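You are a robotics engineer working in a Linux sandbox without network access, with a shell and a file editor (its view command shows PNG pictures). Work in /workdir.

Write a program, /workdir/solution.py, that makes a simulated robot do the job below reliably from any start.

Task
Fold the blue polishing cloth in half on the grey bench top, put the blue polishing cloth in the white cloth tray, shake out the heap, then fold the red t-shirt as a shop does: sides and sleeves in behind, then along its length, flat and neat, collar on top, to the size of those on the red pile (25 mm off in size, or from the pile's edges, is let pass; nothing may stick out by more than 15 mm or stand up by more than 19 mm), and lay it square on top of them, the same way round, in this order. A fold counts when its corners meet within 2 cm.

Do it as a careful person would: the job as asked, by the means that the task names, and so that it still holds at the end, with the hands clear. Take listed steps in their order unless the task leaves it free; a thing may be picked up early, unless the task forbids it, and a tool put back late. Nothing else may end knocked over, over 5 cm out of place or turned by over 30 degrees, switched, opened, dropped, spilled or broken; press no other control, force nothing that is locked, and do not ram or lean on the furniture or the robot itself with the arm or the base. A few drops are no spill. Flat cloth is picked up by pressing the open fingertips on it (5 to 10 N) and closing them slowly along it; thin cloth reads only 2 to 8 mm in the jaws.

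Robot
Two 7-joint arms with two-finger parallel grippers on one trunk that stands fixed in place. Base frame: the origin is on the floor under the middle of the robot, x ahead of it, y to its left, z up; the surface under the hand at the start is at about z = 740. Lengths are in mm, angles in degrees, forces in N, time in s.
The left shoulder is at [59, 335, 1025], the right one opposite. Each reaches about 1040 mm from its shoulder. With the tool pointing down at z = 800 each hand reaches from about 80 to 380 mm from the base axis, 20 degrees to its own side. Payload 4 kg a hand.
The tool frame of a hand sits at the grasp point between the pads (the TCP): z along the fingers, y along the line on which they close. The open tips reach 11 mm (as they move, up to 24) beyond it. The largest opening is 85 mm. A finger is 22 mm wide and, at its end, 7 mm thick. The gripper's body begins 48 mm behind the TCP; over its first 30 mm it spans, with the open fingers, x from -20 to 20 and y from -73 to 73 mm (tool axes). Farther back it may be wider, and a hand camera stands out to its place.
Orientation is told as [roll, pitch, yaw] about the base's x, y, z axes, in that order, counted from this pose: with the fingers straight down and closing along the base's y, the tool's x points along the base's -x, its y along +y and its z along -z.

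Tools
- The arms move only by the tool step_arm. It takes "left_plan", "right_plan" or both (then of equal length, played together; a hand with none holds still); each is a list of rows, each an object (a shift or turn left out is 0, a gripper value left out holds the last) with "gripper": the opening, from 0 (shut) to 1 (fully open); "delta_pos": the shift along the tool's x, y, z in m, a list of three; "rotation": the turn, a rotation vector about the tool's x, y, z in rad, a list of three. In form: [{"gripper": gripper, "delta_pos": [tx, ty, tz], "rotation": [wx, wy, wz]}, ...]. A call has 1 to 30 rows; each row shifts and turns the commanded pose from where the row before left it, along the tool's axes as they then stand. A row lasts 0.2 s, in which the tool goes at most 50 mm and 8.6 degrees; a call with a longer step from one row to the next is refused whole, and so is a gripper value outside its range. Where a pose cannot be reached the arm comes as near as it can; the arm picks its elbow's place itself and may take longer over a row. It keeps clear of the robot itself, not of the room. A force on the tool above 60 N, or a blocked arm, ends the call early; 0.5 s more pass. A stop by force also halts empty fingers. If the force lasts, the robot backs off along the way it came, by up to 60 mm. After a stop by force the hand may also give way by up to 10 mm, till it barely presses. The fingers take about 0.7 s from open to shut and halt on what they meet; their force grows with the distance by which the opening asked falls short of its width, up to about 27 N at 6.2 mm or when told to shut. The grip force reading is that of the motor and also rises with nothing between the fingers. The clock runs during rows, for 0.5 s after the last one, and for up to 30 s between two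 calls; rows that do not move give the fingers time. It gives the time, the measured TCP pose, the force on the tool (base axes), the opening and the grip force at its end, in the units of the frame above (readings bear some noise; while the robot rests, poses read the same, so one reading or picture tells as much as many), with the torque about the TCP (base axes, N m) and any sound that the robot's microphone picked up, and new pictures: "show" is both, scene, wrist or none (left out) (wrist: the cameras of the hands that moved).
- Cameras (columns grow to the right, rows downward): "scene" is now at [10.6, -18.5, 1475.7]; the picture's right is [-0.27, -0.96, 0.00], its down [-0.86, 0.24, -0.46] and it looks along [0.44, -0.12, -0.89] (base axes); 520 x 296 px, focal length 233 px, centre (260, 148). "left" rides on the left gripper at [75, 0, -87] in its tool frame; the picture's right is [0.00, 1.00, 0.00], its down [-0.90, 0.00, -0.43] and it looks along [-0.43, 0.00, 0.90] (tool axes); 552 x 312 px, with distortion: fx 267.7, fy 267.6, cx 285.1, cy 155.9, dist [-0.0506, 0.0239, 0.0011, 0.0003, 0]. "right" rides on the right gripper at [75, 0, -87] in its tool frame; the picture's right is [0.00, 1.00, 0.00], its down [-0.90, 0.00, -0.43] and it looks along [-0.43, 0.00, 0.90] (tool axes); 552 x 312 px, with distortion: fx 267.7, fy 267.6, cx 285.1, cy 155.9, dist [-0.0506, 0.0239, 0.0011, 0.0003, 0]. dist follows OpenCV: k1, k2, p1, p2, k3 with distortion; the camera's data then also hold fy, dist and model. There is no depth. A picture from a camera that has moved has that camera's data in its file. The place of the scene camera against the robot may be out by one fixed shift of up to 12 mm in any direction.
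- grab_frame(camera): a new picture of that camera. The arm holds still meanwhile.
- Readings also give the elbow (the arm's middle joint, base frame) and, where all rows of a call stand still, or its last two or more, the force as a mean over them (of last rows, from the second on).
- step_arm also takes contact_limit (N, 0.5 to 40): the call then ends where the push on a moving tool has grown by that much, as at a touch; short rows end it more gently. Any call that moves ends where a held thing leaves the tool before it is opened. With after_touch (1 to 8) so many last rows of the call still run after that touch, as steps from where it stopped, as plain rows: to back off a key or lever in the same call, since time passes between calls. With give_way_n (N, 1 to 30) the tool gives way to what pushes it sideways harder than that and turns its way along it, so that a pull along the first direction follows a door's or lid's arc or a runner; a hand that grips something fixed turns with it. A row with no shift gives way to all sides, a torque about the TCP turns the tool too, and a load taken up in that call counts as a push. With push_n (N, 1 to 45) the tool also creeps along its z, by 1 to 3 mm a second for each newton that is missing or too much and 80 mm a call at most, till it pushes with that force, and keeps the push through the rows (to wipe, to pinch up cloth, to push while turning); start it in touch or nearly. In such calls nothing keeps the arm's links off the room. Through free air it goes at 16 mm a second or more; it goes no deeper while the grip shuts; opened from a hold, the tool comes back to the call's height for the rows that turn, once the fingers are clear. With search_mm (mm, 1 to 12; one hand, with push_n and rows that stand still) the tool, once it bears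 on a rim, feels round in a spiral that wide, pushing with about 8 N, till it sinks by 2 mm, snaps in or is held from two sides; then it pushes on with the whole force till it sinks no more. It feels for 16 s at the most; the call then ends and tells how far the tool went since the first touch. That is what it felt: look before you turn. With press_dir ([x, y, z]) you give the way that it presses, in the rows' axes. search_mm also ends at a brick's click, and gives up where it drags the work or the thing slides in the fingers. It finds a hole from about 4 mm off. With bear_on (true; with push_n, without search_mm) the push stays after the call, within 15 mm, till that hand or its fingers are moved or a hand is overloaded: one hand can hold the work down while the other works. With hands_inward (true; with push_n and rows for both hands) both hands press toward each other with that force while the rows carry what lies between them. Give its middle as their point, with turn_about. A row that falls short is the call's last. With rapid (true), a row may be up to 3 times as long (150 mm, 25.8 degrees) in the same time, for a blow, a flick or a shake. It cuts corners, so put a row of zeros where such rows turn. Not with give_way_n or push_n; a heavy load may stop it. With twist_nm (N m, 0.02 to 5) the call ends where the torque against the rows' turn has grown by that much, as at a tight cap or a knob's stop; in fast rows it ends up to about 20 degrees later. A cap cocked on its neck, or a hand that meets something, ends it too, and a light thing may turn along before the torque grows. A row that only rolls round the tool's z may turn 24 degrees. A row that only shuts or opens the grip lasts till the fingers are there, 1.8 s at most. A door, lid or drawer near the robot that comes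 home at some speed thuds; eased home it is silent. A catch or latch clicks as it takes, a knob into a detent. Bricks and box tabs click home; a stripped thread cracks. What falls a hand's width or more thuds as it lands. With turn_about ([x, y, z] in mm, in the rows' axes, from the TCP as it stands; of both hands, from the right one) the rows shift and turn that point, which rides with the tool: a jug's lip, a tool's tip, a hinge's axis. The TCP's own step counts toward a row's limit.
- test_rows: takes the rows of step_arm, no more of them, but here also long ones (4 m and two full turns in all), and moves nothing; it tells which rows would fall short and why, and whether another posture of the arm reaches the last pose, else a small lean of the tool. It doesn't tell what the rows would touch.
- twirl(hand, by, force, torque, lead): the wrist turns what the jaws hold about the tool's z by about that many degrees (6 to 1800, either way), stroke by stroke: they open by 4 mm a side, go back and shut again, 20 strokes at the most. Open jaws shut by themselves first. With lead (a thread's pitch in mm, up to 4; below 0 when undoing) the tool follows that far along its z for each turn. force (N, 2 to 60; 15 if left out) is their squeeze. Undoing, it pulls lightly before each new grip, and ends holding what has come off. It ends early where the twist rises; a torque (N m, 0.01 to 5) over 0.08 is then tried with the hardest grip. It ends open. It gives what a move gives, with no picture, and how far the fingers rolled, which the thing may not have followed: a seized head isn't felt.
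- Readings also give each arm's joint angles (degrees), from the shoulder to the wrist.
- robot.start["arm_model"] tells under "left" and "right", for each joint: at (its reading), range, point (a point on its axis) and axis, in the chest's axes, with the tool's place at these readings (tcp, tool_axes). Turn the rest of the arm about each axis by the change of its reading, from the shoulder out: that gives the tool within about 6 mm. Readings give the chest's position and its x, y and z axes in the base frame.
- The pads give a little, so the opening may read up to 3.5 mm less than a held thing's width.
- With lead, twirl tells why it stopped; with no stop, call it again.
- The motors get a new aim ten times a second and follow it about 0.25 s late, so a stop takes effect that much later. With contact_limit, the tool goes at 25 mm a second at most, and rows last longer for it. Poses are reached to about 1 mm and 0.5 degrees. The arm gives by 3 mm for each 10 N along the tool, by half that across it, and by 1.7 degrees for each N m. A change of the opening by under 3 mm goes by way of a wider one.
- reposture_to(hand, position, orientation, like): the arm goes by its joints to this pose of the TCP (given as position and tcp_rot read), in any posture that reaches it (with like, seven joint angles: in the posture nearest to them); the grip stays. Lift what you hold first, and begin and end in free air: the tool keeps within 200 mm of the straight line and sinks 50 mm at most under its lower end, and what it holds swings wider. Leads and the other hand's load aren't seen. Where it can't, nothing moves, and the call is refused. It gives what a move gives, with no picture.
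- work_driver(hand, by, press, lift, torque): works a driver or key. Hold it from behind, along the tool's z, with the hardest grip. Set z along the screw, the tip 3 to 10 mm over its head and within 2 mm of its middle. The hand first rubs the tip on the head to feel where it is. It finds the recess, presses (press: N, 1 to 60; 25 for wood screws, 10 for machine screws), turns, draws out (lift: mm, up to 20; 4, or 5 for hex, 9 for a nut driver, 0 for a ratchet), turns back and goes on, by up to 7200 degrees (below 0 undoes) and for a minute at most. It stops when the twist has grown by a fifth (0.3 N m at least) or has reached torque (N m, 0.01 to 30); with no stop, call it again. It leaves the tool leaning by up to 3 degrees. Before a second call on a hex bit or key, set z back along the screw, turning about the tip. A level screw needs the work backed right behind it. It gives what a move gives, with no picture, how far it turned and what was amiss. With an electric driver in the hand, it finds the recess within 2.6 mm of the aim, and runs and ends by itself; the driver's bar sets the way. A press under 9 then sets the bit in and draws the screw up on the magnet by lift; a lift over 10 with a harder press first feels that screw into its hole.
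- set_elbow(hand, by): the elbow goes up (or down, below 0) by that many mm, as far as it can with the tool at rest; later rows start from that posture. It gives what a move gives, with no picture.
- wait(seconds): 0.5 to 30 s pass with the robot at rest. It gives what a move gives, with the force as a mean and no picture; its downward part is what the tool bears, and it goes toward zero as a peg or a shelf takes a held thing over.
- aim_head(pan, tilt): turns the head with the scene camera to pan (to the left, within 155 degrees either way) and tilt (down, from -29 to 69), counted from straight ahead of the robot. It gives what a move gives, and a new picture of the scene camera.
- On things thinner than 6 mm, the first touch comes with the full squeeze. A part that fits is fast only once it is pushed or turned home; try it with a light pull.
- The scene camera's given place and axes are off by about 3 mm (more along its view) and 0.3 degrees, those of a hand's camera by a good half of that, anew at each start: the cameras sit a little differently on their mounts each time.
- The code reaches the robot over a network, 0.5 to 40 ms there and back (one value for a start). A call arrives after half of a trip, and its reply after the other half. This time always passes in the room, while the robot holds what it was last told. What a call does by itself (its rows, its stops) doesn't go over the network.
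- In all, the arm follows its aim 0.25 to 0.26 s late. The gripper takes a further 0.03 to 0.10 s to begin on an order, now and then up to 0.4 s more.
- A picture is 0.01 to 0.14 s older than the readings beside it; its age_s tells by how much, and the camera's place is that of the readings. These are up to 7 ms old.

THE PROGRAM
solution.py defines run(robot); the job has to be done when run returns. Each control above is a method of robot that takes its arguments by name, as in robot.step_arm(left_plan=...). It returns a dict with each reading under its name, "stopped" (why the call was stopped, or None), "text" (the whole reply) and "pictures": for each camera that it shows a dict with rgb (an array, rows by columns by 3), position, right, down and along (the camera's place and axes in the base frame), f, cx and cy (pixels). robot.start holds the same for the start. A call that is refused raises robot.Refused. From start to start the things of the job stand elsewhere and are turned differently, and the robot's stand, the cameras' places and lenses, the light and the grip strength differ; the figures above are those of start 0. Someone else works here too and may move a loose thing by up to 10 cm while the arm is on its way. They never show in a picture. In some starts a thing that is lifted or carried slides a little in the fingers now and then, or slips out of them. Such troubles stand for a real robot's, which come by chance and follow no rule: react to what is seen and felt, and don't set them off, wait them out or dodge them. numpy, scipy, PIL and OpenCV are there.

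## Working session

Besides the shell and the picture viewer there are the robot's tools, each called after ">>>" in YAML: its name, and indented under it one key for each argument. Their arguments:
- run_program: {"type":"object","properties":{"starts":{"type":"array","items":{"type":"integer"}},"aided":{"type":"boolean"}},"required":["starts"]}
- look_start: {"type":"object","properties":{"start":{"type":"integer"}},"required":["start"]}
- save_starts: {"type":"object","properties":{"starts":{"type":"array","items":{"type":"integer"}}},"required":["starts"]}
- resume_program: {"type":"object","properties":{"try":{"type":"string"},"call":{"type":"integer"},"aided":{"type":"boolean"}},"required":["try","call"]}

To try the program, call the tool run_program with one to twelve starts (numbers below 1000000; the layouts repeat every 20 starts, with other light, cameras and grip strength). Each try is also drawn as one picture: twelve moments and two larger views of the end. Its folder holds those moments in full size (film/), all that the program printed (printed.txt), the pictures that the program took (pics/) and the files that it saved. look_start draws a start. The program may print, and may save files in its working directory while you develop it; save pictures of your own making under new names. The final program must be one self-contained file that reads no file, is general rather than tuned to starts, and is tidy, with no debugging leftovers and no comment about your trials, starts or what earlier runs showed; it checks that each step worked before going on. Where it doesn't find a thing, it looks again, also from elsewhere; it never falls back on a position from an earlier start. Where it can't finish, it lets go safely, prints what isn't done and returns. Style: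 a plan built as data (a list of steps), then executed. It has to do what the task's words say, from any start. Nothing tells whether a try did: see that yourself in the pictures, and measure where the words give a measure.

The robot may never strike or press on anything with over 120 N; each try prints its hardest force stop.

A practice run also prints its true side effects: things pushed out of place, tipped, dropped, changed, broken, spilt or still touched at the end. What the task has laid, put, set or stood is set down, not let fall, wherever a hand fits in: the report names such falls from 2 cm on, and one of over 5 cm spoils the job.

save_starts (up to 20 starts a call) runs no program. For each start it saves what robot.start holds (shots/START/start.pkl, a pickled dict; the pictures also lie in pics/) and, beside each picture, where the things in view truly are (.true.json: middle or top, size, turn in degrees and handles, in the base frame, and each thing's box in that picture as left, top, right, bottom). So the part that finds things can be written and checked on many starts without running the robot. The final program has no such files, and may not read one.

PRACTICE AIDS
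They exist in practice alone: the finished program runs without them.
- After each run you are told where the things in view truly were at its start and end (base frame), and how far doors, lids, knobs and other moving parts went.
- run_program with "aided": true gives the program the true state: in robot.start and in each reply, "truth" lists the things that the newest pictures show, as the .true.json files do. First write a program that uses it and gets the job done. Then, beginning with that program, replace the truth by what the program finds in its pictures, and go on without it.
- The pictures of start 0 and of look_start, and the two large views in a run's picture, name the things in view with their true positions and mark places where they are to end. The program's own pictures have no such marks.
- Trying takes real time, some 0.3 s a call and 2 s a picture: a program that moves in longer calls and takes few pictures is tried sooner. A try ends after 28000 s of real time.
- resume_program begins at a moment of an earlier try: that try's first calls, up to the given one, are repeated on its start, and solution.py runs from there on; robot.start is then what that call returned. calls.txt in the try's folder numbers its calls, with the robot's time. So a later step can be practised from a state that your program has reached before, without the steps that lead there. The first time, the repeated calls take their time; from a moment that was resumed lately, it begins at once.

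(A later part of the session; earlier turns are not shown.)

```bash
cd /workdir && cat src/c_vision.py src/d_skills.py
```

```text
# ---------------------------------------------------------------- seeing

CELL = 2.0
GRID = np.stack(np.meshgrid(np.arange(BENCH_NEAR - 60, BENCH_FAR + 40, CELL),
                            np.arange(BENCH_RIGHT, BENCH_LEFT + 40, CELL), [0.0], indexing="ij"), -1)[:, :, 0]
ON_BENCH = (GRID[..., 0] > BENCH_NEAR) & (GRID[..., 0] < BENCH_FAR) & (GRID[..., 1] < BENCH_LEFT)


def disc(radius):
    size = 2 * int(radius / CELL) + 1
    return cv2.getStructuringElement(cv2.MORPH_ELLIPSE, (size, size))


def opened(mask, radius):
    return cv2.morphologyEx(mask.astype(np.uint8), cv2.MORPH_OPEN, disc(radius)) > 0


def closed(mask, radius):
    return cv2.morphologyEx(mask.astype(np.uint8), cv2.MORPH_CLOSE, disc(radius)) > 0


def sample(field, points):
    """The values of a map of the bench at these points."""
    index = (np.asarray(points)[..., :2] - GRID[0, 0, :2]) / CELL
    return ndimage.map_coordinates(field, np.moveaxis(index, -1, 0), output=float, order=1, mode="nearest")


def reddish(colour):
    r, g, b = np.moveaxis(colour, -1, 0)
    return (r - g - np.maximum(0, g - b)) / (r + g + 0.1) > 0.15


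def bluish(colour):
    r, _, b = np.moveaxis(colour, -1, 0)
    return (b - r) / (b + r + 0.1) > 0.17


class Picture:
    """A camera picture with its colours told against the bench's grey and the robot masked out."""

    def __init__(self, data, arms, camera, shift=(0, 0, 0)):
        self.axes = np.array([data["right"], data["down"], data["along"]], float)
        self.position = vec(*data["position"]) + vec(*shift) @ self.axes
        self.focal = vec(data["f"], data.get("fy") or data["f"])
        self.centre = vec(data["cx"], data["cy"])
        self.dist = np.zeros(5) if data.get("dist") is None else vec(*data["dist"])
        self.trust = 1.0 if camera in HANDS else 0.1
        rgb = np.asarray(data["rgb"], np.float32)
        self.clear = self.unhidden(rgb.shape[:2], arms, camera)
        pixels = self.project(GRID[::5, ::5] + BENCH_Z * UP)
        colours = self.warp(rgb, pixels)[(self.warp(self.clear, pixels) > 0) & ON_BENCH[::5, ::5]]
        r, g, b = colours.T
        greys = colours[(g > 50) & (r > 0.87 * g) & (r < 1.5 * g) & (b > 0.65 * g)]
        self.colour = rgb / (np.median(greys, 0) if len(greys) > 10 else np.float32([128, 128, 118]))

    def project(self, points):
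        local = (points - self.position) @ self.axes.T
        x, y = np.moveaxis(local[..., :2] / np.maximum(local[..., 2:], 1.0), -1, 0)
        k1, k2, p1, p2, k3 = self.dist
        r2 = np.minimum(x * x + y * y, 3.0)
        k = 1 + r2 * (k1 + r2 * (k2 + r2 * k3)) + 2 * p1 * np.clip(y, -2, 2) + 2 * p2 * np.clip(x, -2, 2)
        pixels = np.stack([x * k + p2 * r2, y * k + p1 * r2], -1) * self.focal + self.centre
        return np.clip(pixels, -9999, 9999).astype(np.float32)

    @staticmethod
    def warp(image, pixels):
        return cv2.remap(image, pixels, None, cv2.INTER_LINEAR)

    def unhidden(self, size, arms, camera):
        """Per pixel 0 where the robot may be in the way, rising to 1 away from it and from the border."""
        free = np.pad(np.ones((size[0] - 2, size[1] - 2), np.uint8), 1)
        for h in HANDS:
            half = min(WIDE, arms.opening(h)) / 2
            for side in (1, -1):
                finger = [(x * across_x, side * y, z) for across_x in (1, -1) for x, y, z in (
                    (13, half - 3, tip_reach(2 * half) + 2), (13, half + 10, tip_reach(2 * half) + 2),
                    (15, half - 3, -30), (20, half + 34, -32), (24, 76, -75), (24, half - 3, -75))]
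                points = arms.position(h) + np.array(finger) @ arms.axes(h).T
                if ((points - self.position) @ self.axes[2]).min() > 5:
                    hull = cv2.convexHull(self.project(points).astype(np.int32))
                    cv2.fillConvexPoly(free, hull, 0)
                    cv2.polylines(free, [hull], True, 0, 2 if h == camera else 8)
            for p, radius in zip(arms.chain[h].spheres(arms.joints(h)), Chain.RADII[:10 if h == camera else None]):
                depth = (p - self.position) @ self.axes[2]
                if depth > max(radius, 0.4 * norm(p - self.position)):
                    reach = self.focal[0] * (radius + 22) * norm(p - self.position) / depth ** 2
                    cv2.circle(free, self.project(p).astype(int).tolist(), int(reach), 0, -1)
        return np.minimum(cv2.distanceTransform(free, cv2.DIST_L2, 3) / 8, 1) ** 2


class TopView:
    """Pictures joined into one map of the level at height z; the sharpest view of a place counts most."""

    def __init__(self, pictures, z):
        self.z = z
        points = GRID + z * UP
        total, weight = np.full(GRID.shape, 1e-14), np.full(GRID.shape[:2], 1e-14)
        for picture in pictures:
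            pixels = picture.project(points)
            sharpness = picture.focal[0] * (picture.position[2] - z) / ((points - picture.position) ** 2).sum(-1)
            w = picture.trust * picture.warp(picture.clear, pixels) * sharpness ** 6
            total += w[..., None] * picture.warp(picture.colour, pixels)
            weight += w
        self.seen = weight > 1e-12
        self.colour = total / weight[..., None]
        self.red, self.blue, self.light = reddish(self.colour), bluish(self.colour), self.colour.min(-1)

    def patches(self, mask, least_area):
        """The connected parts of a mask, largest first."""
        labels, _ = ndimage.label(opened(mask, 2))
        sizes = np.bincount(labels.ravel())[1:] * CELL ** 2
        return [Patch(labels == i + 1, self.z) for i in np.argsort(-sizes) if sizes[i] >= least_area]


class Patch:
    """A connected region of a top view, with its holes filled."""

    def __init__(self, mask, z):
        self.solid = mask
        self.mask = ndimage.binary_fill_holes(mask)
        self.cells = GRID[self.mask] + z * UP
        self.centre = self.cells.mean(0)
        self.area = len(self.cells) * CELL ** 2
        contour = max(cv2.findContours(self.mask.astype(np.uint8), cv2.RETR_EXTERNAL, cv2.CHAIN_APPROX_NONE)[0], key=len)
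        self.edge = GRID[contour[:, 0, 1], contour[:, 0, 0]] + z * UP

    def corners(self, tolerance):
        """The corners of the convex hull, in order round it."""
        hull = cv2.approxPolyDP(cv2.convexHull(self.edge[:, :2].astype(np.float32)), tolerance, True)
        return [at(p, self.centre[2]) for p in hull[:, 0]]

    def farthest_from(self, p):
        return self.edge[np.argmax(np.linalg.norm((self.edge - p)[:, :2], axis=1))]

    def farthest_along(self, way):
        return self.edge[np.argmax(self.edge @ way)]

    def inside(self, tip, depth):
        """The point that far in from a tip of the outline."""
        near = self.cells[np.linalg.norm(self.cells - tip, axis=1) < 50]
        return tip + depth * flat(near.mean(0) - tip)

    def crossing(self, p, way):
        """Where a line from the inner point p along way leaves the patch."""
        points = at(p) + np.arange(900)[:, None] * way
        steps = np.argmax(sample(self.mask, points) < 0.5)
        if steps == 0:
            raise Failed("the cloth does not lie as it should")
        return points[steps]

    def box(self, way=AHEAD):
        """The rectangle along which most of the outline runs, its length taken on the axis nearest to way."""
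        centre, _, angle = cv2.minAreaRect(self.edge[:, :2].astype(np.float32))
        way = toward(heading(way) + wrap(angle - heading(way), 90))
        first = Box(at(centre, self.centre[2]), way, np.ptp(self.edge @ way), np.ptp(self.edge @ across(way)))
        fit = optimize.least_squares(lambda v: first.changed(*v).outside(self.edge), np.zeros(5),
                                     loss="soft_l1", f_scale=2.0)
        return first.changed(*fit.x).changed(0, 0, 0, CELL, CELL)


class Box:
    """A level rectangle: its length runs along way, its width across it."""

    def __init__(self, centre, way, length, width):
        self.centre, self.way, self.length, self.width = centre, way, length, width

    def changed(self, x, y, angle, longer, wider):
        return Box(self.centre + vec(x, y, 0), toward(heading(self.way) + angle), self.length + longer, self.width + wider)

    def point(self, along, left):
        return self.centre + along * self.way + left * across(self.way)

    def local(self, points):
        return (points - self.centre) @ np.c_[self.way, across(self.way)]

    def extents(self, points):
        """The least and the greatest of the points' places along and across the rectangle."""
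        return np.array([self.local(points).min(0), self.local(points).max(0)])

    def outside(self, points):
        """How far points lie beyond the rectangle; below 0 inside it."""
        return (np.abs(self.local(points)) - vec(self.length, self.width) / 2).max(-1)


# The upper outline of the t-shirt: mm from its middle line, and mm below the collar's corners.
YOKE = np.array([[0, 23], [25, 21], [48, 13], [68, 0], [86, 12], [140, 31], [210, 58], [360, 150]], float)


def yoke_drop(side):
    return np.interp(np.abs(side), *YOKE.T)


def find_neck(patch, angles, reach=150.0):
    """Where the outline is most like a neck between two shoulders: its mean error in mm, and a frame
    with its centre between the collar's corners and its way pointing out of the neck."""
    depth = CELL * (ndimage.distance_transform_edt(patch.mask) - ndimage.distance_transform_edt(~patch.mask))
    side = np.r_[np.arange(-reach, reach + 1, 10), np.arange(-75, 76, 10)]
    drop = yoke_drop(side)

    def errors(x, y, angle):
        c, s = np.cos(np.radians(angle)), np.sin(np.radians(angle))
        return sample(depth, np.stack([x - drop * c - side * s, y - drop * s + side * c], -1))

    fits = []
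    for angle in angles:
        centres = patch.edge[::2] + YOKE[0, 1] * toward(angle)
        error = np.abs(errors(centres[:, :1], centres[:, 1:2], angle)).mean(1)
        error[sample(depth, centres - 90 * toward(angle)) < 30] = np.inf
        fits.append((error.min(), *centres[error.argmin(), :2], angle))
    fits = [optimize.least_squares(lambda v: errors(*v), fit[1:], loss="soft_l1", f_scale=2.0) for fit in sorted(fits)[:4]]
    best = min(fits, key=lambda fit: fit.cost)
    return np.abs(best.fun).mean(), Box(at(best.x), toward(best.x[2]), 0.0, 0.0)


# ---------------------------------------------------------------- handling

CAMERA_PLACE = vec(75, 0, -87)
CAMERA_AIM = 15.0
Grip = namedtuple("Grip", "p R opening slide", defaults=(0.0,))


class Hands(Arms):
    """Looking, and taking up, laying and letting go of cloth."""

    def __init__(self, robot):
        super().__init__(robot)
        self.camera_shift = {camera: np.zeros(3) for camera in HANDS + ("scene",)}

    def snap(self, *cameras):
        return [Picture(self.call("grab_frame", camera=c)["pictures"][c], self, c, self.camera_shift[c])
                for c in cameras]

    def view_pose(self, h, p, distance, azimuth=None, slant=0.0):
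        """The pose that has p in the middle of what the hand's camera sees past the fingers."""
        point = CAMERA_PLACE + distance * (turn(LEFT, -CAMERA_AIM) @ UP)
        R = self.reaching(h, p, azimuth, CAMERA_AIM + slant, point)
        return p - R @ point, R, WIDE

    def look(self, **poses):
        self.begin([leg(**poses)], self.HALVES[:1])
        return self.snap(*poses)

    def gripping(self, h, p, closing, tilt=0.0):
        """Tool axes at p whose fingers close along a given level line."""
        out = heading(p - self.chain[h].shoulder)
        return self.reaching(h, p, out + wrap(heading(closing) + 90 - out, 180), tilt)

    def edge_grip(self, h, edge, inward, depth, opening, roll):
        """One finger stays depth inside an edge of the cloth while the other sweeps the edge up to it."""
        R = self.giving(h, edge, aim(heading(inward) + 90), inward, roll)
        sweep = opening / 2 * np.cos(np.radians(roll)) * inward
        return Grip(edge + depth * inward - sweep, R, opening, sweep)

    def leaning(self, h, points):
        """The tilt that keeps a hand's wrist from under the other arm when they work at these points."""
        line = np.linspace(self.chain[OTHER[h]].shoulder, points[OTHER[h]], 20)
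        return float(np.interp(np.linalg.norm((line - points[h])[:, :2], axis=1).min(), (80, 300), (48, 0)))

    def holding(self, h, p, tilt, azimuth=None, yaw=None):
        """The pose with shut fingertips at p, leaning along azimuth and turned as if it had leant along yaw."""
        azimuth = heading(p - self.chain[h].shoulder) if azimuth is None else azimuth
        return tips_at(p, self.reaching(h, p, azimuth, tilt) @ turn(UP, 0 if yaw is None else azimuth - yaw))

    def stretched(self, centre, offset, tilt, speed=48.0):
        return leg(speed, **{h: self.holding(h, centre + SIDE[h] * offset, tilt) for h in HANDS})

    def lifting(self, patch, tips, inset, top, tilt):
        """Grips at two tips of a cloth, legs that lift them to either side of top, and how far from it they end."""
        points = {h: at(patch.inside(p, inset)) for h, p in zip(HANDS, sorted(tips, key=lambda p: -p[1]))}
        grips = {h: Grip(p, self.reaching(h, p, None, self.leaning(h, points)), 44) for h, p in points.items()}
        middle, half = (points["left"] + points["right"]) / 2, (points["left"] - points["right"]) / 2
        angle, slack = wrap(heading(half) - 90), min(norm(half), 320)
        legs = [self.stretched(mix(middle, top, s), toward(90 + angle * (1 - s)) * mix(norm(half), slack, s),
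                               mix(25, tilt, s)) for s in (0.25, 0.5, 0.75, 1.0)]
        return grips, legs, slack

    def rolled(self, h, p, R, way, lean):
        """The axes R rolled till the fingers point toward way by lean, or as far as the arm can."""
        def cost(axes):
            return abs(np.degrees(np.arctan2(axes[:, 2] @ way, -axes[2, 2])) - lean) + self.awkwardness(h, p, axes)

        return min((turn(across(way), -angle) @ R for angle in range(-30, 100, 3)), key=cost)

    def giving(self, h, p, R, way, lean):
        """The axes R rolled toward way by lean. Where that does not reach p, the roll gives before the tilt."""
        def axes(v):
            return turn(across(way), -v[0]) @ R @ turn(LEFT, v[1])

        def cost(v):
            return np.hypot(0.3 * (v[0] - lean), v[1]) + self.awkwardness(h, p, axes(v))

        first = vec(lean, 0)
        return axes(first if cost(first) == 0 else optimize.minimize(
            cost, first, method="Nelder-Mead", tol=0.3, options={"initial_simplex": first + 20 * np.eye(3, 2)}).x)

    def laying(self, grips, places, way, length, drag, spare=25.0):
        """Legs that lift cloth till it hangs and lay it, moving along way, with the grips ending at places."""
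        held = {h: g.p + g.slide for h, g in grips.items()}
        yaw = turn(UP, heading(places["left"] - places["right"]) - heading(held["left"] - held["right"]))
        top = places["left"][2] + length + spare
        start = {h: p - (length + drag) * way + (length + 4) * UP for h, p in places.items()}

        def poses(points, lean, height=None):
            return {h: tips_at(at(p, height or p[2]), self.rolled(h, p, yaw @ grips[h].R, -way, lean))
                    for h, p in points.items()}

        return [leg(30, **{h: tips_at(at(p, top), grips[h].R) for h, p in held.items()}),
                leg(30, **poses(start, 20, top)), leg(10, 3, **poses(start, 20)),
                leg(20, **poses(places, 45, places["left"][2] + 4))]

    def approach(self, grips):
        above = {h: g.p + 80 * UP - 60 * g.R[:, 2] for h, g in grips.items()}
        return [leg(**{h: tips_at(p, self.nearest(h, p, grips[h].R), WIDE) for h, p in above.items()}),
                leg(35, **{h: tips_at(g.p + 14 * UP, g.R, g.opening) for h, g in grips.items()}),
                leg(7, **{h: tips_at(g.p, g.R, g.opening) for h, g in grips.items()})]

    def press(self, hands, force):
        for _ in range(6):
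            lack = {h: force - self.force(h)[2] for h in hands}
            if max(map(abs, lack.values())) < 2:
                break
            self.move(leg(**{h: self.shifted(h, -np.clip(0.6 * lack[h], -6, 4) * UP) for h in hands}))

    def stroke(self, grips, first, last):
        """Slides the fingertips along the bench, from one share of their grips' opening to another."""
        def place(g, share, rub=0.0):
            return tips_at(rub * flat(g.R[:, 0]) - share * g.slide, g.R, share * g.opening)[0]

        shares = np.linspace(first, last, int(max(g.opening for g in grips.values()) / 5) + 1)[1:]
        rows = [leg(**{h: self.shifted(h, place(g, s, 0.55 * (-1) ** i) - place(g, first), s * g.opening)
                       for h, g in grips.items()}) for i, s in enumerate(shares)]
        self.move(*rows, rows[-1])

    def touch(self, grips, then, unmoved, force):
        """Presses the open fingertips on cloth, in postures from which the legs in then can follow."""
        legs = self.approach(grips)
        self.begin(legs + then)
        if unmoved and not unmoved(self.snap(*grips), [g.p for g in grips.values()]):
            raise Failed("the cloth is no longer where it was seen")
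        self.move(legs[1])
        for h in grips:
            self.pose[h] = (self.position(h), *self.pose[h][1:])
        self.move(legs[2])
        self.press(grips, force)

    def pinch(self, grips, then, unmoved=None, force=7.0):
        self.touch(grips, then, unmoved, force)
        self.stroke(grips, 1, 0)
        self.expect_held(grips)

    def unpinch(self, hands):
        """Lets go by opening the fingers along the bench, which takes out the crease of the pinch."""
        self.press(hands, 4.0)
        self.stroke({h: Grip(self.tips(h), self.pose[h][1], 44) for h in hands}, 0, 1)
        self.release({h: 0 * UP for h in hands}, 44)

    def expect_held(self, hands):
        for h in hands:
            if not self.holds(h):
                raise Failed(f"the {h} hand holds nothing")

    def carry(self, *legs, **options):
        self.move(*legs, **options)
        self.expect_held(legs[0]["poses"])

    @staticmethod
    def shaking(poses):
        """Rapid legs that flick the hands up and down from the wrist."""
        up = {}
        for h, (p, R, opening) in poses.items():
            raised = turn(across(R[:, 2]), -21) @ R
            up[h] = (p + Chain.TOOL * (raised - R)[:, 2], raised, opening)
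        return [leg(75, **up), leg(75, **poses), leg(**poses)] * 2

    def release(self, ways, opening=30.0):
        """Opens the hands and draws each off the cloth along its way."""
        poses = {h: (self.tips(h), self.pose[h][1]) for h in ways}

        def away(distance, height):
            return {h: tips_at(p + distance * ways[h] + height * UP, R, opening) for h, (p, R) in poses.items()}

        clear = {h: (p + 25 * ways[h] + 160 * UP, R) for h, (p, R) in poses.items()}
        self.go(leg(rows=2, **away(0, 0.5)), leg(10, **away(22, 8)), leg(25, **away(30, 55)),
                leg(**{h: tips_at(p, self.nearest(h, p, R), opening) for h, (p, R) in clear.items()}))

    def let_go(self):
        """Sets down whatever is held, well inside the bench's edges, and takes the hands clear."""
        for _ in range(3):
            shut = [h for h in HANDS if self.pose[h][2] == 0]
            if not any(self.holds(h) and self.tips(h)[2] > BENCH_Z + 70 for h in shut):
                break
            middle = np.mean([self.tips(h) for h in shut], 0)
            shift = at(np.clip(middle[:2], (420, -150), (700, 150)) - middle[:2], 0)
            places = {h: self.tips(h) + shift * (h in shut) for h in HANDS}
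            inward = {h: tips_at(places[h], self.nearest(h, places[h], self.pose[h][1])) for h in shut}
            down = {h: self.holding(h, np.minimum(places[h], (760, 320, BENCH_Z + 60)), self.leaning(h, places))
                    for h in shut}
            if not self.go(leg(**inward), leg(**down)):
                break
        self.go(leg(rows=3, **{h: self.shifted(h, UP, 50.0) for h in HANDS}))
        self.go(leg(**{h: self.shifted(h, max(1, BENCH_Z + 200 - self.pose[h][0][2]) * UP) for h in HANDS}))
```

```bash
cd /workdir && cat src/e_job.py src/f_cloth.py
```

```text
# ---------------------------------------------------------------- the job

TRAY_LENGTH, TRAY_WIDTH, TRAY_FLOOR_Z, TRAY_RIM_Z = 320.0, 200.0, 744.0, 765.0
PILE_Z = 784.0
WORK_Y = 75.0
TIME_ALLOWED = 2400.0


def still_there(patch, colour, tolerance=9.0):
    """A check on fresh pictures that the outline of a patch has not moved."""
    def check(pictures, points):
        view = TopView(pictures, patch.centre[2])
        near = view.seen & np.any([np.linalg.norm((GRID - p)[..., :2], axis=-1) < 110 for p in points], 0)
        return not opened(near & (getattr(view, colour) ^ patch.solid), tolerance).any()
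    return check


def fit_rim(view, floor):
    """The tray's rectangle, moved from that of its floor onto the bright line of its rim."""
    ridge = np.clip(view.light - ndimage.grey_opening(view.light, 7), 0, 0.25) * ndimage.binary_erosion(view.seen)
    ridge = ndimage.gaussian_filter(ridge, 1)
    s, a, b = np.linspace(-0.9, 0.9, 30)[:, None], TRAY_LENGTH / 2 - 1, TRAY_WIDTH / 2 - 1
    shifts = np.array(list(itertools.product(range(-30, 31, 2), range(-30, 31, 2), [0])))
    fits = []
    for angle in range(-18, 19):
        box = Box(floor.centre, turn(UP, angle) @ floor.way, TRAY_LENGTH, TRAY_WIDTH)
        rim = np.vstack([box.point(*p) for p in ((a * s, b), (a * s, -b), (a, b * s), (-a, b * s))])
        score = sample(ridge, rim + shifts[:, None]).sum(1)
        fits.append((score.max(), box.changed(*shifts[score.argmax(), :2], 0, 0, 0)))
    return max(fits, key=lambda fit: fit[0])[1]


class Bench(Hands):
    """Finds the things on the bench."""

    def __init__(self, robot):
        super().__init__(robot)
        self.pile = self.pile_extents = self.tray = self.tray_home = self.cloth = self.shirt = self.view = None

    def time_left(self):
        return TIME_ALLOWED - self.last["t"]

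    def mind_time(self):
        if self.time_left() < 0:
            raise Failed("it takes too long")

    def watching(self, h):
        return self.view_pose(h, vec(540, WORK_Y + 175 * SIDE[h], BENCH_Z), 590, -80 * SIDE[h], 22)

    def overview(self):
        return self.look(**{h: self.watching(h) for h in HANDS}) + self.snap("scene")

    def close_up(self, h, p, distance, azimuth=None):
        other = OTHER[h]
        self.begin([leg(**{h: self.view_pose(h, p, distance, azimuth), other: self.watching(other)})], self.HALVES[:1])
        return self.snap(h)

    def search(self, what, finder, pictures=None):
        """What finder makes of the pictures; if nothing, it looks again from other places."""
        looks = [self.overview,
                 lambda: self.close_up("right", vec(600, -520, BENCH_Z), 620, 0) + self.snap("left", "scene"),
                 lambda: self.close_up("left", vec(620, 200, BENCH_Z), 620, 0) + self.snap("right", "scene")]
        for look in ([lambda: pictures] if pictures else []) + looks:
            found = finder(look())
            if found is not None:
                return found
        raise Failed(f"the {what} is not to be seen")

    def see_pile(self, z):
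        """The outline of the top of the pile, taken to be at that height, and the cells of its print."""
        def finder(pictures):
            view = TopView(pictures, z)
            found = [(p, GRID[p.mask & (view.light > 1.1)]) for p in view.patches(closed(view.red, 8), 45000)
                     if (norm(p.centre - self.pile.centre) < 160 if self.pile else p.area < 130000)]
            return max(found, key=lambda f: len(f[1]), default=None)

        centre = self.pile.centre if self.pile else self.search("pile", finder)[0].centre
        for _ in range(2):
            patch, printed = self.search("pile", finder, self.close_up("right", centre + 15 * AHEAD, 560, 0))
            if norm((patch.centre - centre)[:2]) < 35:
                break
            centre = patch.centre
        return patch, printed

    def find_pile(self):
        patch, printed = self.see_pile(PILE_Z)
        self.pile = patch.box(flat(patch.centre - printed.mean(0)) if len(printed) else AHEAD)
        self.pile_extents = self.pile.extents(patch.edge)

    def find_tray(self, pictures=None):
        def finder(pictures):
            view = TopView(pictures, TRAY_FLOOR_Z)
            found = []
            for level, load in itertools.product(np.arange(1.1, 1.6, 0.07), (False, view.blue)):
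                for patch in view.patches(closed((view.light > level) | load, 6) & ON_BENCH, 9000)[:3]:
                    hull = np.zeros(patch.mask.shape, np.uint8)
                    cv2.fillConvexPoly(hull, cv2.convexHull(cv2.findNonZero(patch.mask.astype(np.uint8))), 1)
                    whole = Patch(hull > 0, TRAY_FLOOR_Z)
                    box = whole.box(LEFT)
                    if box.length < box.width:
                        box = Box(box.centre, across(box.way), box.width, box.length)
                    found.append((abs(box.length - TRAY_LENGTH + 16) + abs(box.width - TRAY_WIDTH + 16)
                                  + 4 * np.abs(box.outside(whole.edge)).mean(), box))
            error, box = min(found, key=lambda f: f[0], default=(np.inf, None))
            return fit_rim(TopView(pictures, TRAY_RIM_Z), box) if error < 65 else None

        self.tray = self.search("tray", finder, pictures)
        return self.tray

    def find_cloth(self, pictures=None, z=BENCH_Z + 2):
        def finder(pictures):
            view = TopView(pictures, z)
            return next(iter(view.patches(view.blue & ON_BENCH, 6000)), None)

        return self.search("blue cloth", finder, pictures)

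    def find_shirt(self, pictures=None, z=BENCH_Z + 4):
        def finder(pictures):
            self.view = TopView(pictures, z)
            shadow = self.pile.changed(20, -40, 0, 90, 130)
            return next(iter(self.view.patches(self.view.red & (shadow.outside(GRID) > 0), 12000)), None)

        return self.search("red t-shirt", finder, pictures)

    def find_things(self):
        self.call("aim_head", pan=-5, tilt=50)
        self.find_pile()
        pictures = self.overview()
        self.find_tray(pictures)
        self.cloth = self.find_cloth(pictures)


CLOTH_SIZE, CLOTH_DIAGONAL = 250.0, 347.0
FOLD_PLACE = vec(725, 170, BENCH_Z)
OPEN_PLACE = vec(745, 90, BENCH_Z)
TRAY_ROUTE = [Box(vec(x, y, TRAY_FLOOR_Z), LEFT, TRAY_LENGTH, TRAY_WIDTH)
              for x, y in ((490, 220), (760, 200), (820, 100), (875, -100), (875, -535))]


def middle_line(cloth):
    """The left and right ends of the cloth's middle line if the near or the far half lies open, else None."""
    way, found = cloth.box().way, []
    for end in (1, -1):
        corners = np.array([at(cloth.farthest_along(end * way + side * across(way))) for side in (1, -1)])
        inward = end * across(unit(corners[0] - corners[1]))
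        half = Box(corners.mean(0) + 100 * inward, inward, 200, norm(corners[0] - corners[1]))
        rim = cloth.edge[half.local(cloth.edge)[:, 0] < 35]
        if -22 < half.width - CLOTH_SIZE < 12 and np.abs(half.outside(rim)).max() < 17:
            found.append(corners + CLOTH_SIZE / 2 * inward)
    return np.mean(found, 0) if found and cloth.area > 0.7 * CLOTH_SIZE ** 2 else None


def lies_halved(cloth):
    """Whether the outline is that of the cloth folded along the robot's y, corner on corner."""
    box = cloth.box()
    edge, beyond = box.local(cloth.edge), box.outside(cloth.edge)
    notch = max(norm(edge[np.argmax(edge @ (1, 0.4 * side))] - edge[np.argmax(edge @ (0.2, side))]) for side in (1, -1))
    return (-12 < box.length - CLOTH_SIZE / 2 < 6 and abs(box.width - CLOTH_SIZE) < 13 and notch < 24
            and beyond.max() < 15 and beyond.min() > -20)


def bluntness(cloth, tip):
    """By how many mm the outline round a tip differs from a right angle."""
    way = cloth.inside(tip, 1) - tip
    near = cloth.edge[np.linalg.norm(cloth.edge - tip, axis=1) < 60] - tip
    return np.std(near @ way - np.abs(near @ across(way)))


class ClothJob(Bench):
    """The polishing cloth and its tray."""

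    def __init__(self, robot):
        super().__init__(robot)
        self.scoop_depths = itertools.cycle((17.5, 20, 16, 22))
        self.ridge_openings = itertools.cycle((33, 33, 42, 38))
        self.last_tips = []

    def true_up_camera(self):
        """Looks at the cloth with the left camera turned either way round: half the difference is its error."""
        seen, p = [], at((min(self.cloth.centre[0], 600), self.cloth.centre[1]))
        for azimuth in (-90, 90):
            pictures = self.close_up("left", p, 460, azimuth)
            seen.append(self.find_cloth(pictures))
        shift = pictures[0].axes @ (seen[0].centre - seen[1].centre) / 2
        log("RESULT camera", *shift[:2], *((seen[0].centre + seen[1].centre)[:2] / 2), seen[0].area / seen[1].area * 100)
        if norm(shift) < 7 and abs(seen[0].area / seen[1].area - 1) < 0.02:
            self.camera_shift["left"] += shift

    def inspect_cloth(self, p):
        self.cloth = self.find_cloth(self.close_up("left", p, 450, 0))
        if norm((self.cloth.centre - p)[:2]) > 35:
            self.cloth = self.find_cloth(self.close_up("left", self.cloth.centre, 480, 0))
        return self.cloth

    def halve(self, cloth, ends):
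        """Lifts the cloth by its middle line, so that the halves hang together, and lays it down like that."""
        line, half = unit(ends[0] - ends[1]), norm(ends[0] - ends[1]) / 2 - 20
        points = {h: ends.mean(0) + SIDE[h] * half * line - (1.7 + SIDE[h]) * across(line) for h in HANDS}
        opening = next(self.ridge_openings)
        grips = {h: Grip(p, self.reaching(h, p, heading(line)), opening) for h, p in points.items()}
        places = {h: FOLD_PLACE + 12 * AHEAD + SIDE[h] * half * LEFT for h in HANDS}
        legs = self.laying(grips, places, -AHEAD, CLOTH_SIZE / 2 - 18, 25)
        self.pinch(grips, legs, still_there(cloth, "blue"), 8)
        self.carry(*legs)
        self.release({h: -0.5 * AHEAD for h in HANDS}, 24)

    def stretch(self, cloth, tips):
        """Presses on two opposite corners and slides them apart till the cloth is taut between them."""
        points = {h: at(cloth.inside(p, 30)) for h, p in zip(HANDS, tips)}
        grips = {h: Grip(p, self.reaching(h, p, None, self.leaning(h, points)), 10) for h, p in points.items()}
        pull = flat(tips[0] - tips[1]) * (CLOTH_DIAGONAL - norm(tips[0] - tips[1])) / 2
        self.touch(grips, [], None, 3.5)
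        self.move(leg(8, **{h: self.shifted(h, SIDE[h] * pull) for h in HANDS}))
        self.release({h: 0 * UP for h in HANDS}, 10)

    def lay_by_edge(self, cloth, tips):
        """Hangs the cloth from two corners, draws them apart and lays it down again."""
        self.last_tips, top = tips, OPEN_PLACE + 290 * UP
        grips, lift, _ = self.lifting(cloth, tips, 24, top, 50)
        way = np.sign((cloth.centre - tips[0]) @ across(grips["left"].p - grips["right"].p)) * AHEAD

        def laying(half):
            return [self.stretched(OPEN_PLACE + along * way + height * UP, half * LEFT, tilt, 25)
                    for along, height, tilt in ((-175, 280, 50), (-120, 215, 50), (105, 6, 30))]

        self.pinch(grips, lift + laying(100))
        self.carry(*lift)
        self.go(self.stretched(top, 155 * LEFT, 50, 5), contact_limit=2.0)
        self.carry(*laying(norm(self.tips("left") - self.tips("right")) / 2 - 5))
        self.last_tips = [self.tips(h) for h in HANDS]
        self.unpinch(HANDS)

    def lay_by_tip(self, cloth, tip):
        """Hangs the cloth from a tip and lays it out lengthwise."""
        self.last_tips = [tip]
        p, end = at(cloth.inside(tip, 22)), OPEN_PLACE + vec(15, -150, 6)
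        legs = [leg(speed, left=self.holding("left", q, tilt)) for q, tilt, speed in (
            (p + 200 * UP, 30, 48), (end + vec(0, 480, 380), 55, 48), (end + vec(0, 350, 310), 55, 30), (end, 30, 30))]
        self.pinch({"left": Grip(p, self.reaching("left", p), 44)}, legs)
        self.carry(*legs[:2])
        self.carry(*legs[2:])
        self.last_tips = [end]
        self.unpinch(["left"])

    def open_cloth(self, cloth, gained):
        """Hangs a rumpled cloth from what is most like a true edge, or from a tip if that has not helped."""
        tips, by_tip = cloth.corners(7), len(self.last_tips) == 1
        flaws = vec(*(bluntness(cloth, p) + 50 * (abs(self.tray.outside(cloth.inside(p, 22))) < 32) for p in tips))
        stale = vec(*(any(norm(p - last) < 60 for last in self.last_tips) for p in tips))
        costs = np.where(stale, 3.0 if by_tip else flaws + 3, flaws)

        def edge_cost(pair):
            ends = sorted((cloth.inside(tips[i], 24) for i in pair), key=lambda p: -p[1])
            span = norm(tips[pair[0]] - tips[pair[1]])
            hard = any(self.awkwardness(h, p, self.reaching(h, p)) > 25 for h, p in zip(HANDS, ends))
            return costs[list(pair)].sum() + 50 * hard + np.interp(span, (130, 160, 225, 262, 290), (20, 2.5, 0, 0, 6))

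        pair = min(itertools.combinations(range(len(tips)), 2), key=edge_cost)
        if edge_cost(pair) < 9.5 and (by_tip or gained or cloth.area > 0.62 * CLOTH_SIZE ** 2):
            self.lay_by_edge(cloth, [tips[i] for i in pair])
        else:
            # Tips on the far side count more: that is where the free corners of a fold lie.
            out = np.linalg.norm(tips - cloth.centre + vec(30, 10, 0), axis=1)
            self.lay_by_tip(cloth, tips[np.argmax(out - 4 * flaws * bool(self.last_tips) - 100 * stale)])

    def smooth_cloth(self, cloth):
        """Stretches an open cloth along its diagonals where they are too short."""
        for _ in range(2):
            way = cloth.box().way
            diagonals = [[cloth.farthest_along(side * (across(way) + end * way)) for side in (1, -1)] for end in (1, -1)]
            tips = min(diagonals, key=lambda tips: norm(tips[0] - tips[1]))
            if not 15 < CLOTH_DIAGONAL - norm(tips[0] - tips[1]) < 85 or cloth.area < 0.64 * CLOTH_SIZE ** 2:
                break
            self.stretch(cloth, tips)
            cloth = self.inspect_cloth(cloth.centre)
        return cloth

    def fold_cloth(self):
        """Folds the cloth; if it is rumpled or out of reach, it is first hung and laid open."""
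        cloth = before = self.inspect_cloth(self.cloth.centre)
        for _ in range(16):
            self.mind_time()
            beyond = self.tray.outside(cloth.edge)
            if lies_halved(cloth) and not self.last_tips and not beyond.min() < -40 < -5 < beyond.max():
                return
            cloth = self.smooth_cloth(cloth)
            line = middle_line(cloth)
            log("RESULT cloth", line is not None, cloth.area / 625)
            if line is not None and 560 < line[:, 0].max() < 810:
                self.last_tips = []
                self.halve(cloth, line)
            else:
                self.open_cloth(cloth, cloth.area > before.area + 3000)
            before, cloth = cloth, self.inspect_cloth(OPEN_PLACE + 10 * AHEAD if self.last_tips else FOLD_PLACE + 60 * AHEAD)
        raise Failed("the blue cloth does not come to lie folded")

    def stowed(self):
        return self.tray.outside(self.cloth.edge).max() < -5 and lies_halved(self.cloth)

    def check_stowed(self):
        pictures = self.close_up("left", self.tray.centre, 420, 0)
        self.find_tray(pictures)
        self.cloth = self.find_cloth(pictures, TRAY_FLOOR_Z + 3)
        log("RESULT stowed", lies_halved(self.cloth), self.tray.outside(self.cloth.edge).max())
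        if not self.stowed():
            raise Failed("the blue cloth does not lie folded in the tray")

    def stow_cloth(self):
        """Scoops up the cloth's fold and draws the cloth over the rim into the tray."""
        tray, cloth = self.tray, self.inspect_cloth(self.cloth.centre)
        if self.stowed():
            return
        box = cloth.box()
        half, depth = box.width / 2 - 28, next(self.scoop_depths)
        grips = {h: self.edge_grip(h, cloth.crossing(box.point(0, SIDE[h] * half), -box.way), box.way, depth, 44, 33)
                 for h in HANDS}
        inward = -across(tray.way)

        def both(back, height, speed):
            tips = {h: tray.point(SIDE[h] * half, box.length / 2 - 8 - back) + height * UP for h in HANDS}
            return leg(speed, **{h: tips_at(p, self.giving(h, p, aim(heading(tray.way)), inward, 30)) for h, p in tips.items()})

        legs = [leg(15, **{h: tips_at(g.p + g.slide + 45 * UP - 35 * box.way, g.R) for h, g in grips.items()}),
                both(150, 60, 30), both(45, 45, 25), both(0, 5, 15)]
        self.pinch(grips, legs, still_there(cloth, "blue"), 4)
        log("RESULT edge", self.opening("left"), self.opening("right"))
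        self.carry(*legs)
        self.release({h: -0.5 * inward for h in HANDS}, 16)

    def tray_is_at(self, place):
        seen = self.tray
        for _ in range(2):
            before, seen = seen, self.find_tray(self.close_up("right", seen.centre, 400))
            if norm(seen.centre - before.centre) < 40:
                break
        return norm(seen.centre - place.centre) < 22 and abs(wrap(heading(seen.way) - heading(place.way))) < 8

    def slide_tray(self, route, tilt):
        """Takes the tray by the rim at its right end and slides it along what is left of the route."""
        def holding(box, opening=0.0, height=0.0):
            rim = at(box.point(3 - TRAY_LENGTH / 2, 0), TRAY_FLOOR_Z + 5 + height)
            R = aim(heading(box.way) - 90, tilt)
            return tips_at(rim, self.nearest("right", rim, R) if height > 50 else R, opening)

        for _ in range(3):
            there, tray = self.tray_is_at(route[-1]), self.tray
            if there:
                return
            legs = [leg(right=holding(tray, 32, 130), left=self.watching("left")),
                    leg(30, right=holding(tray, 32, 25)), leg(5, right=holding(tray, 32))]
            first = np.argmin([norm(box.centre - tray.centre) for box in route])
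            slide = [leg(35, right=holding(box)) for box in route[first:]]
            self.begin(legs + slide)
            self.move(legs[1])
            if self.go(legs[2], contact_limit=10.0) and not self.arrived(legs[2]["poses"], 8):
                raise Failed("the tray is no longer where it was seen")
            self.carry(leg(rows=3, right=holding(tray)))
            self.tray_home = self.tray_home or tray
            self.carry(*slide)
            self.release({"right": 0 * UP}, 26)
            self.tray = route[-1]
        raise Failed("the tray does not come to its place")

    def fetch_tray(self):
        self.slide_tray(TRAY_ROUTE[:1], 14)

    def park_tray(self):
        self.slide_tray(TRAY_ROUTE[1:], 40)

    def return_tray(self):
        if self.tray_home and self.tray.centre[0] > TRAY_ROUTE[0].centre[0] + 100:
            self.slide_tray(TRAY_ROUTE[::-1], 40)
        if self.tray_home:
            self.slide_tray([self.tray_home], 14)
```

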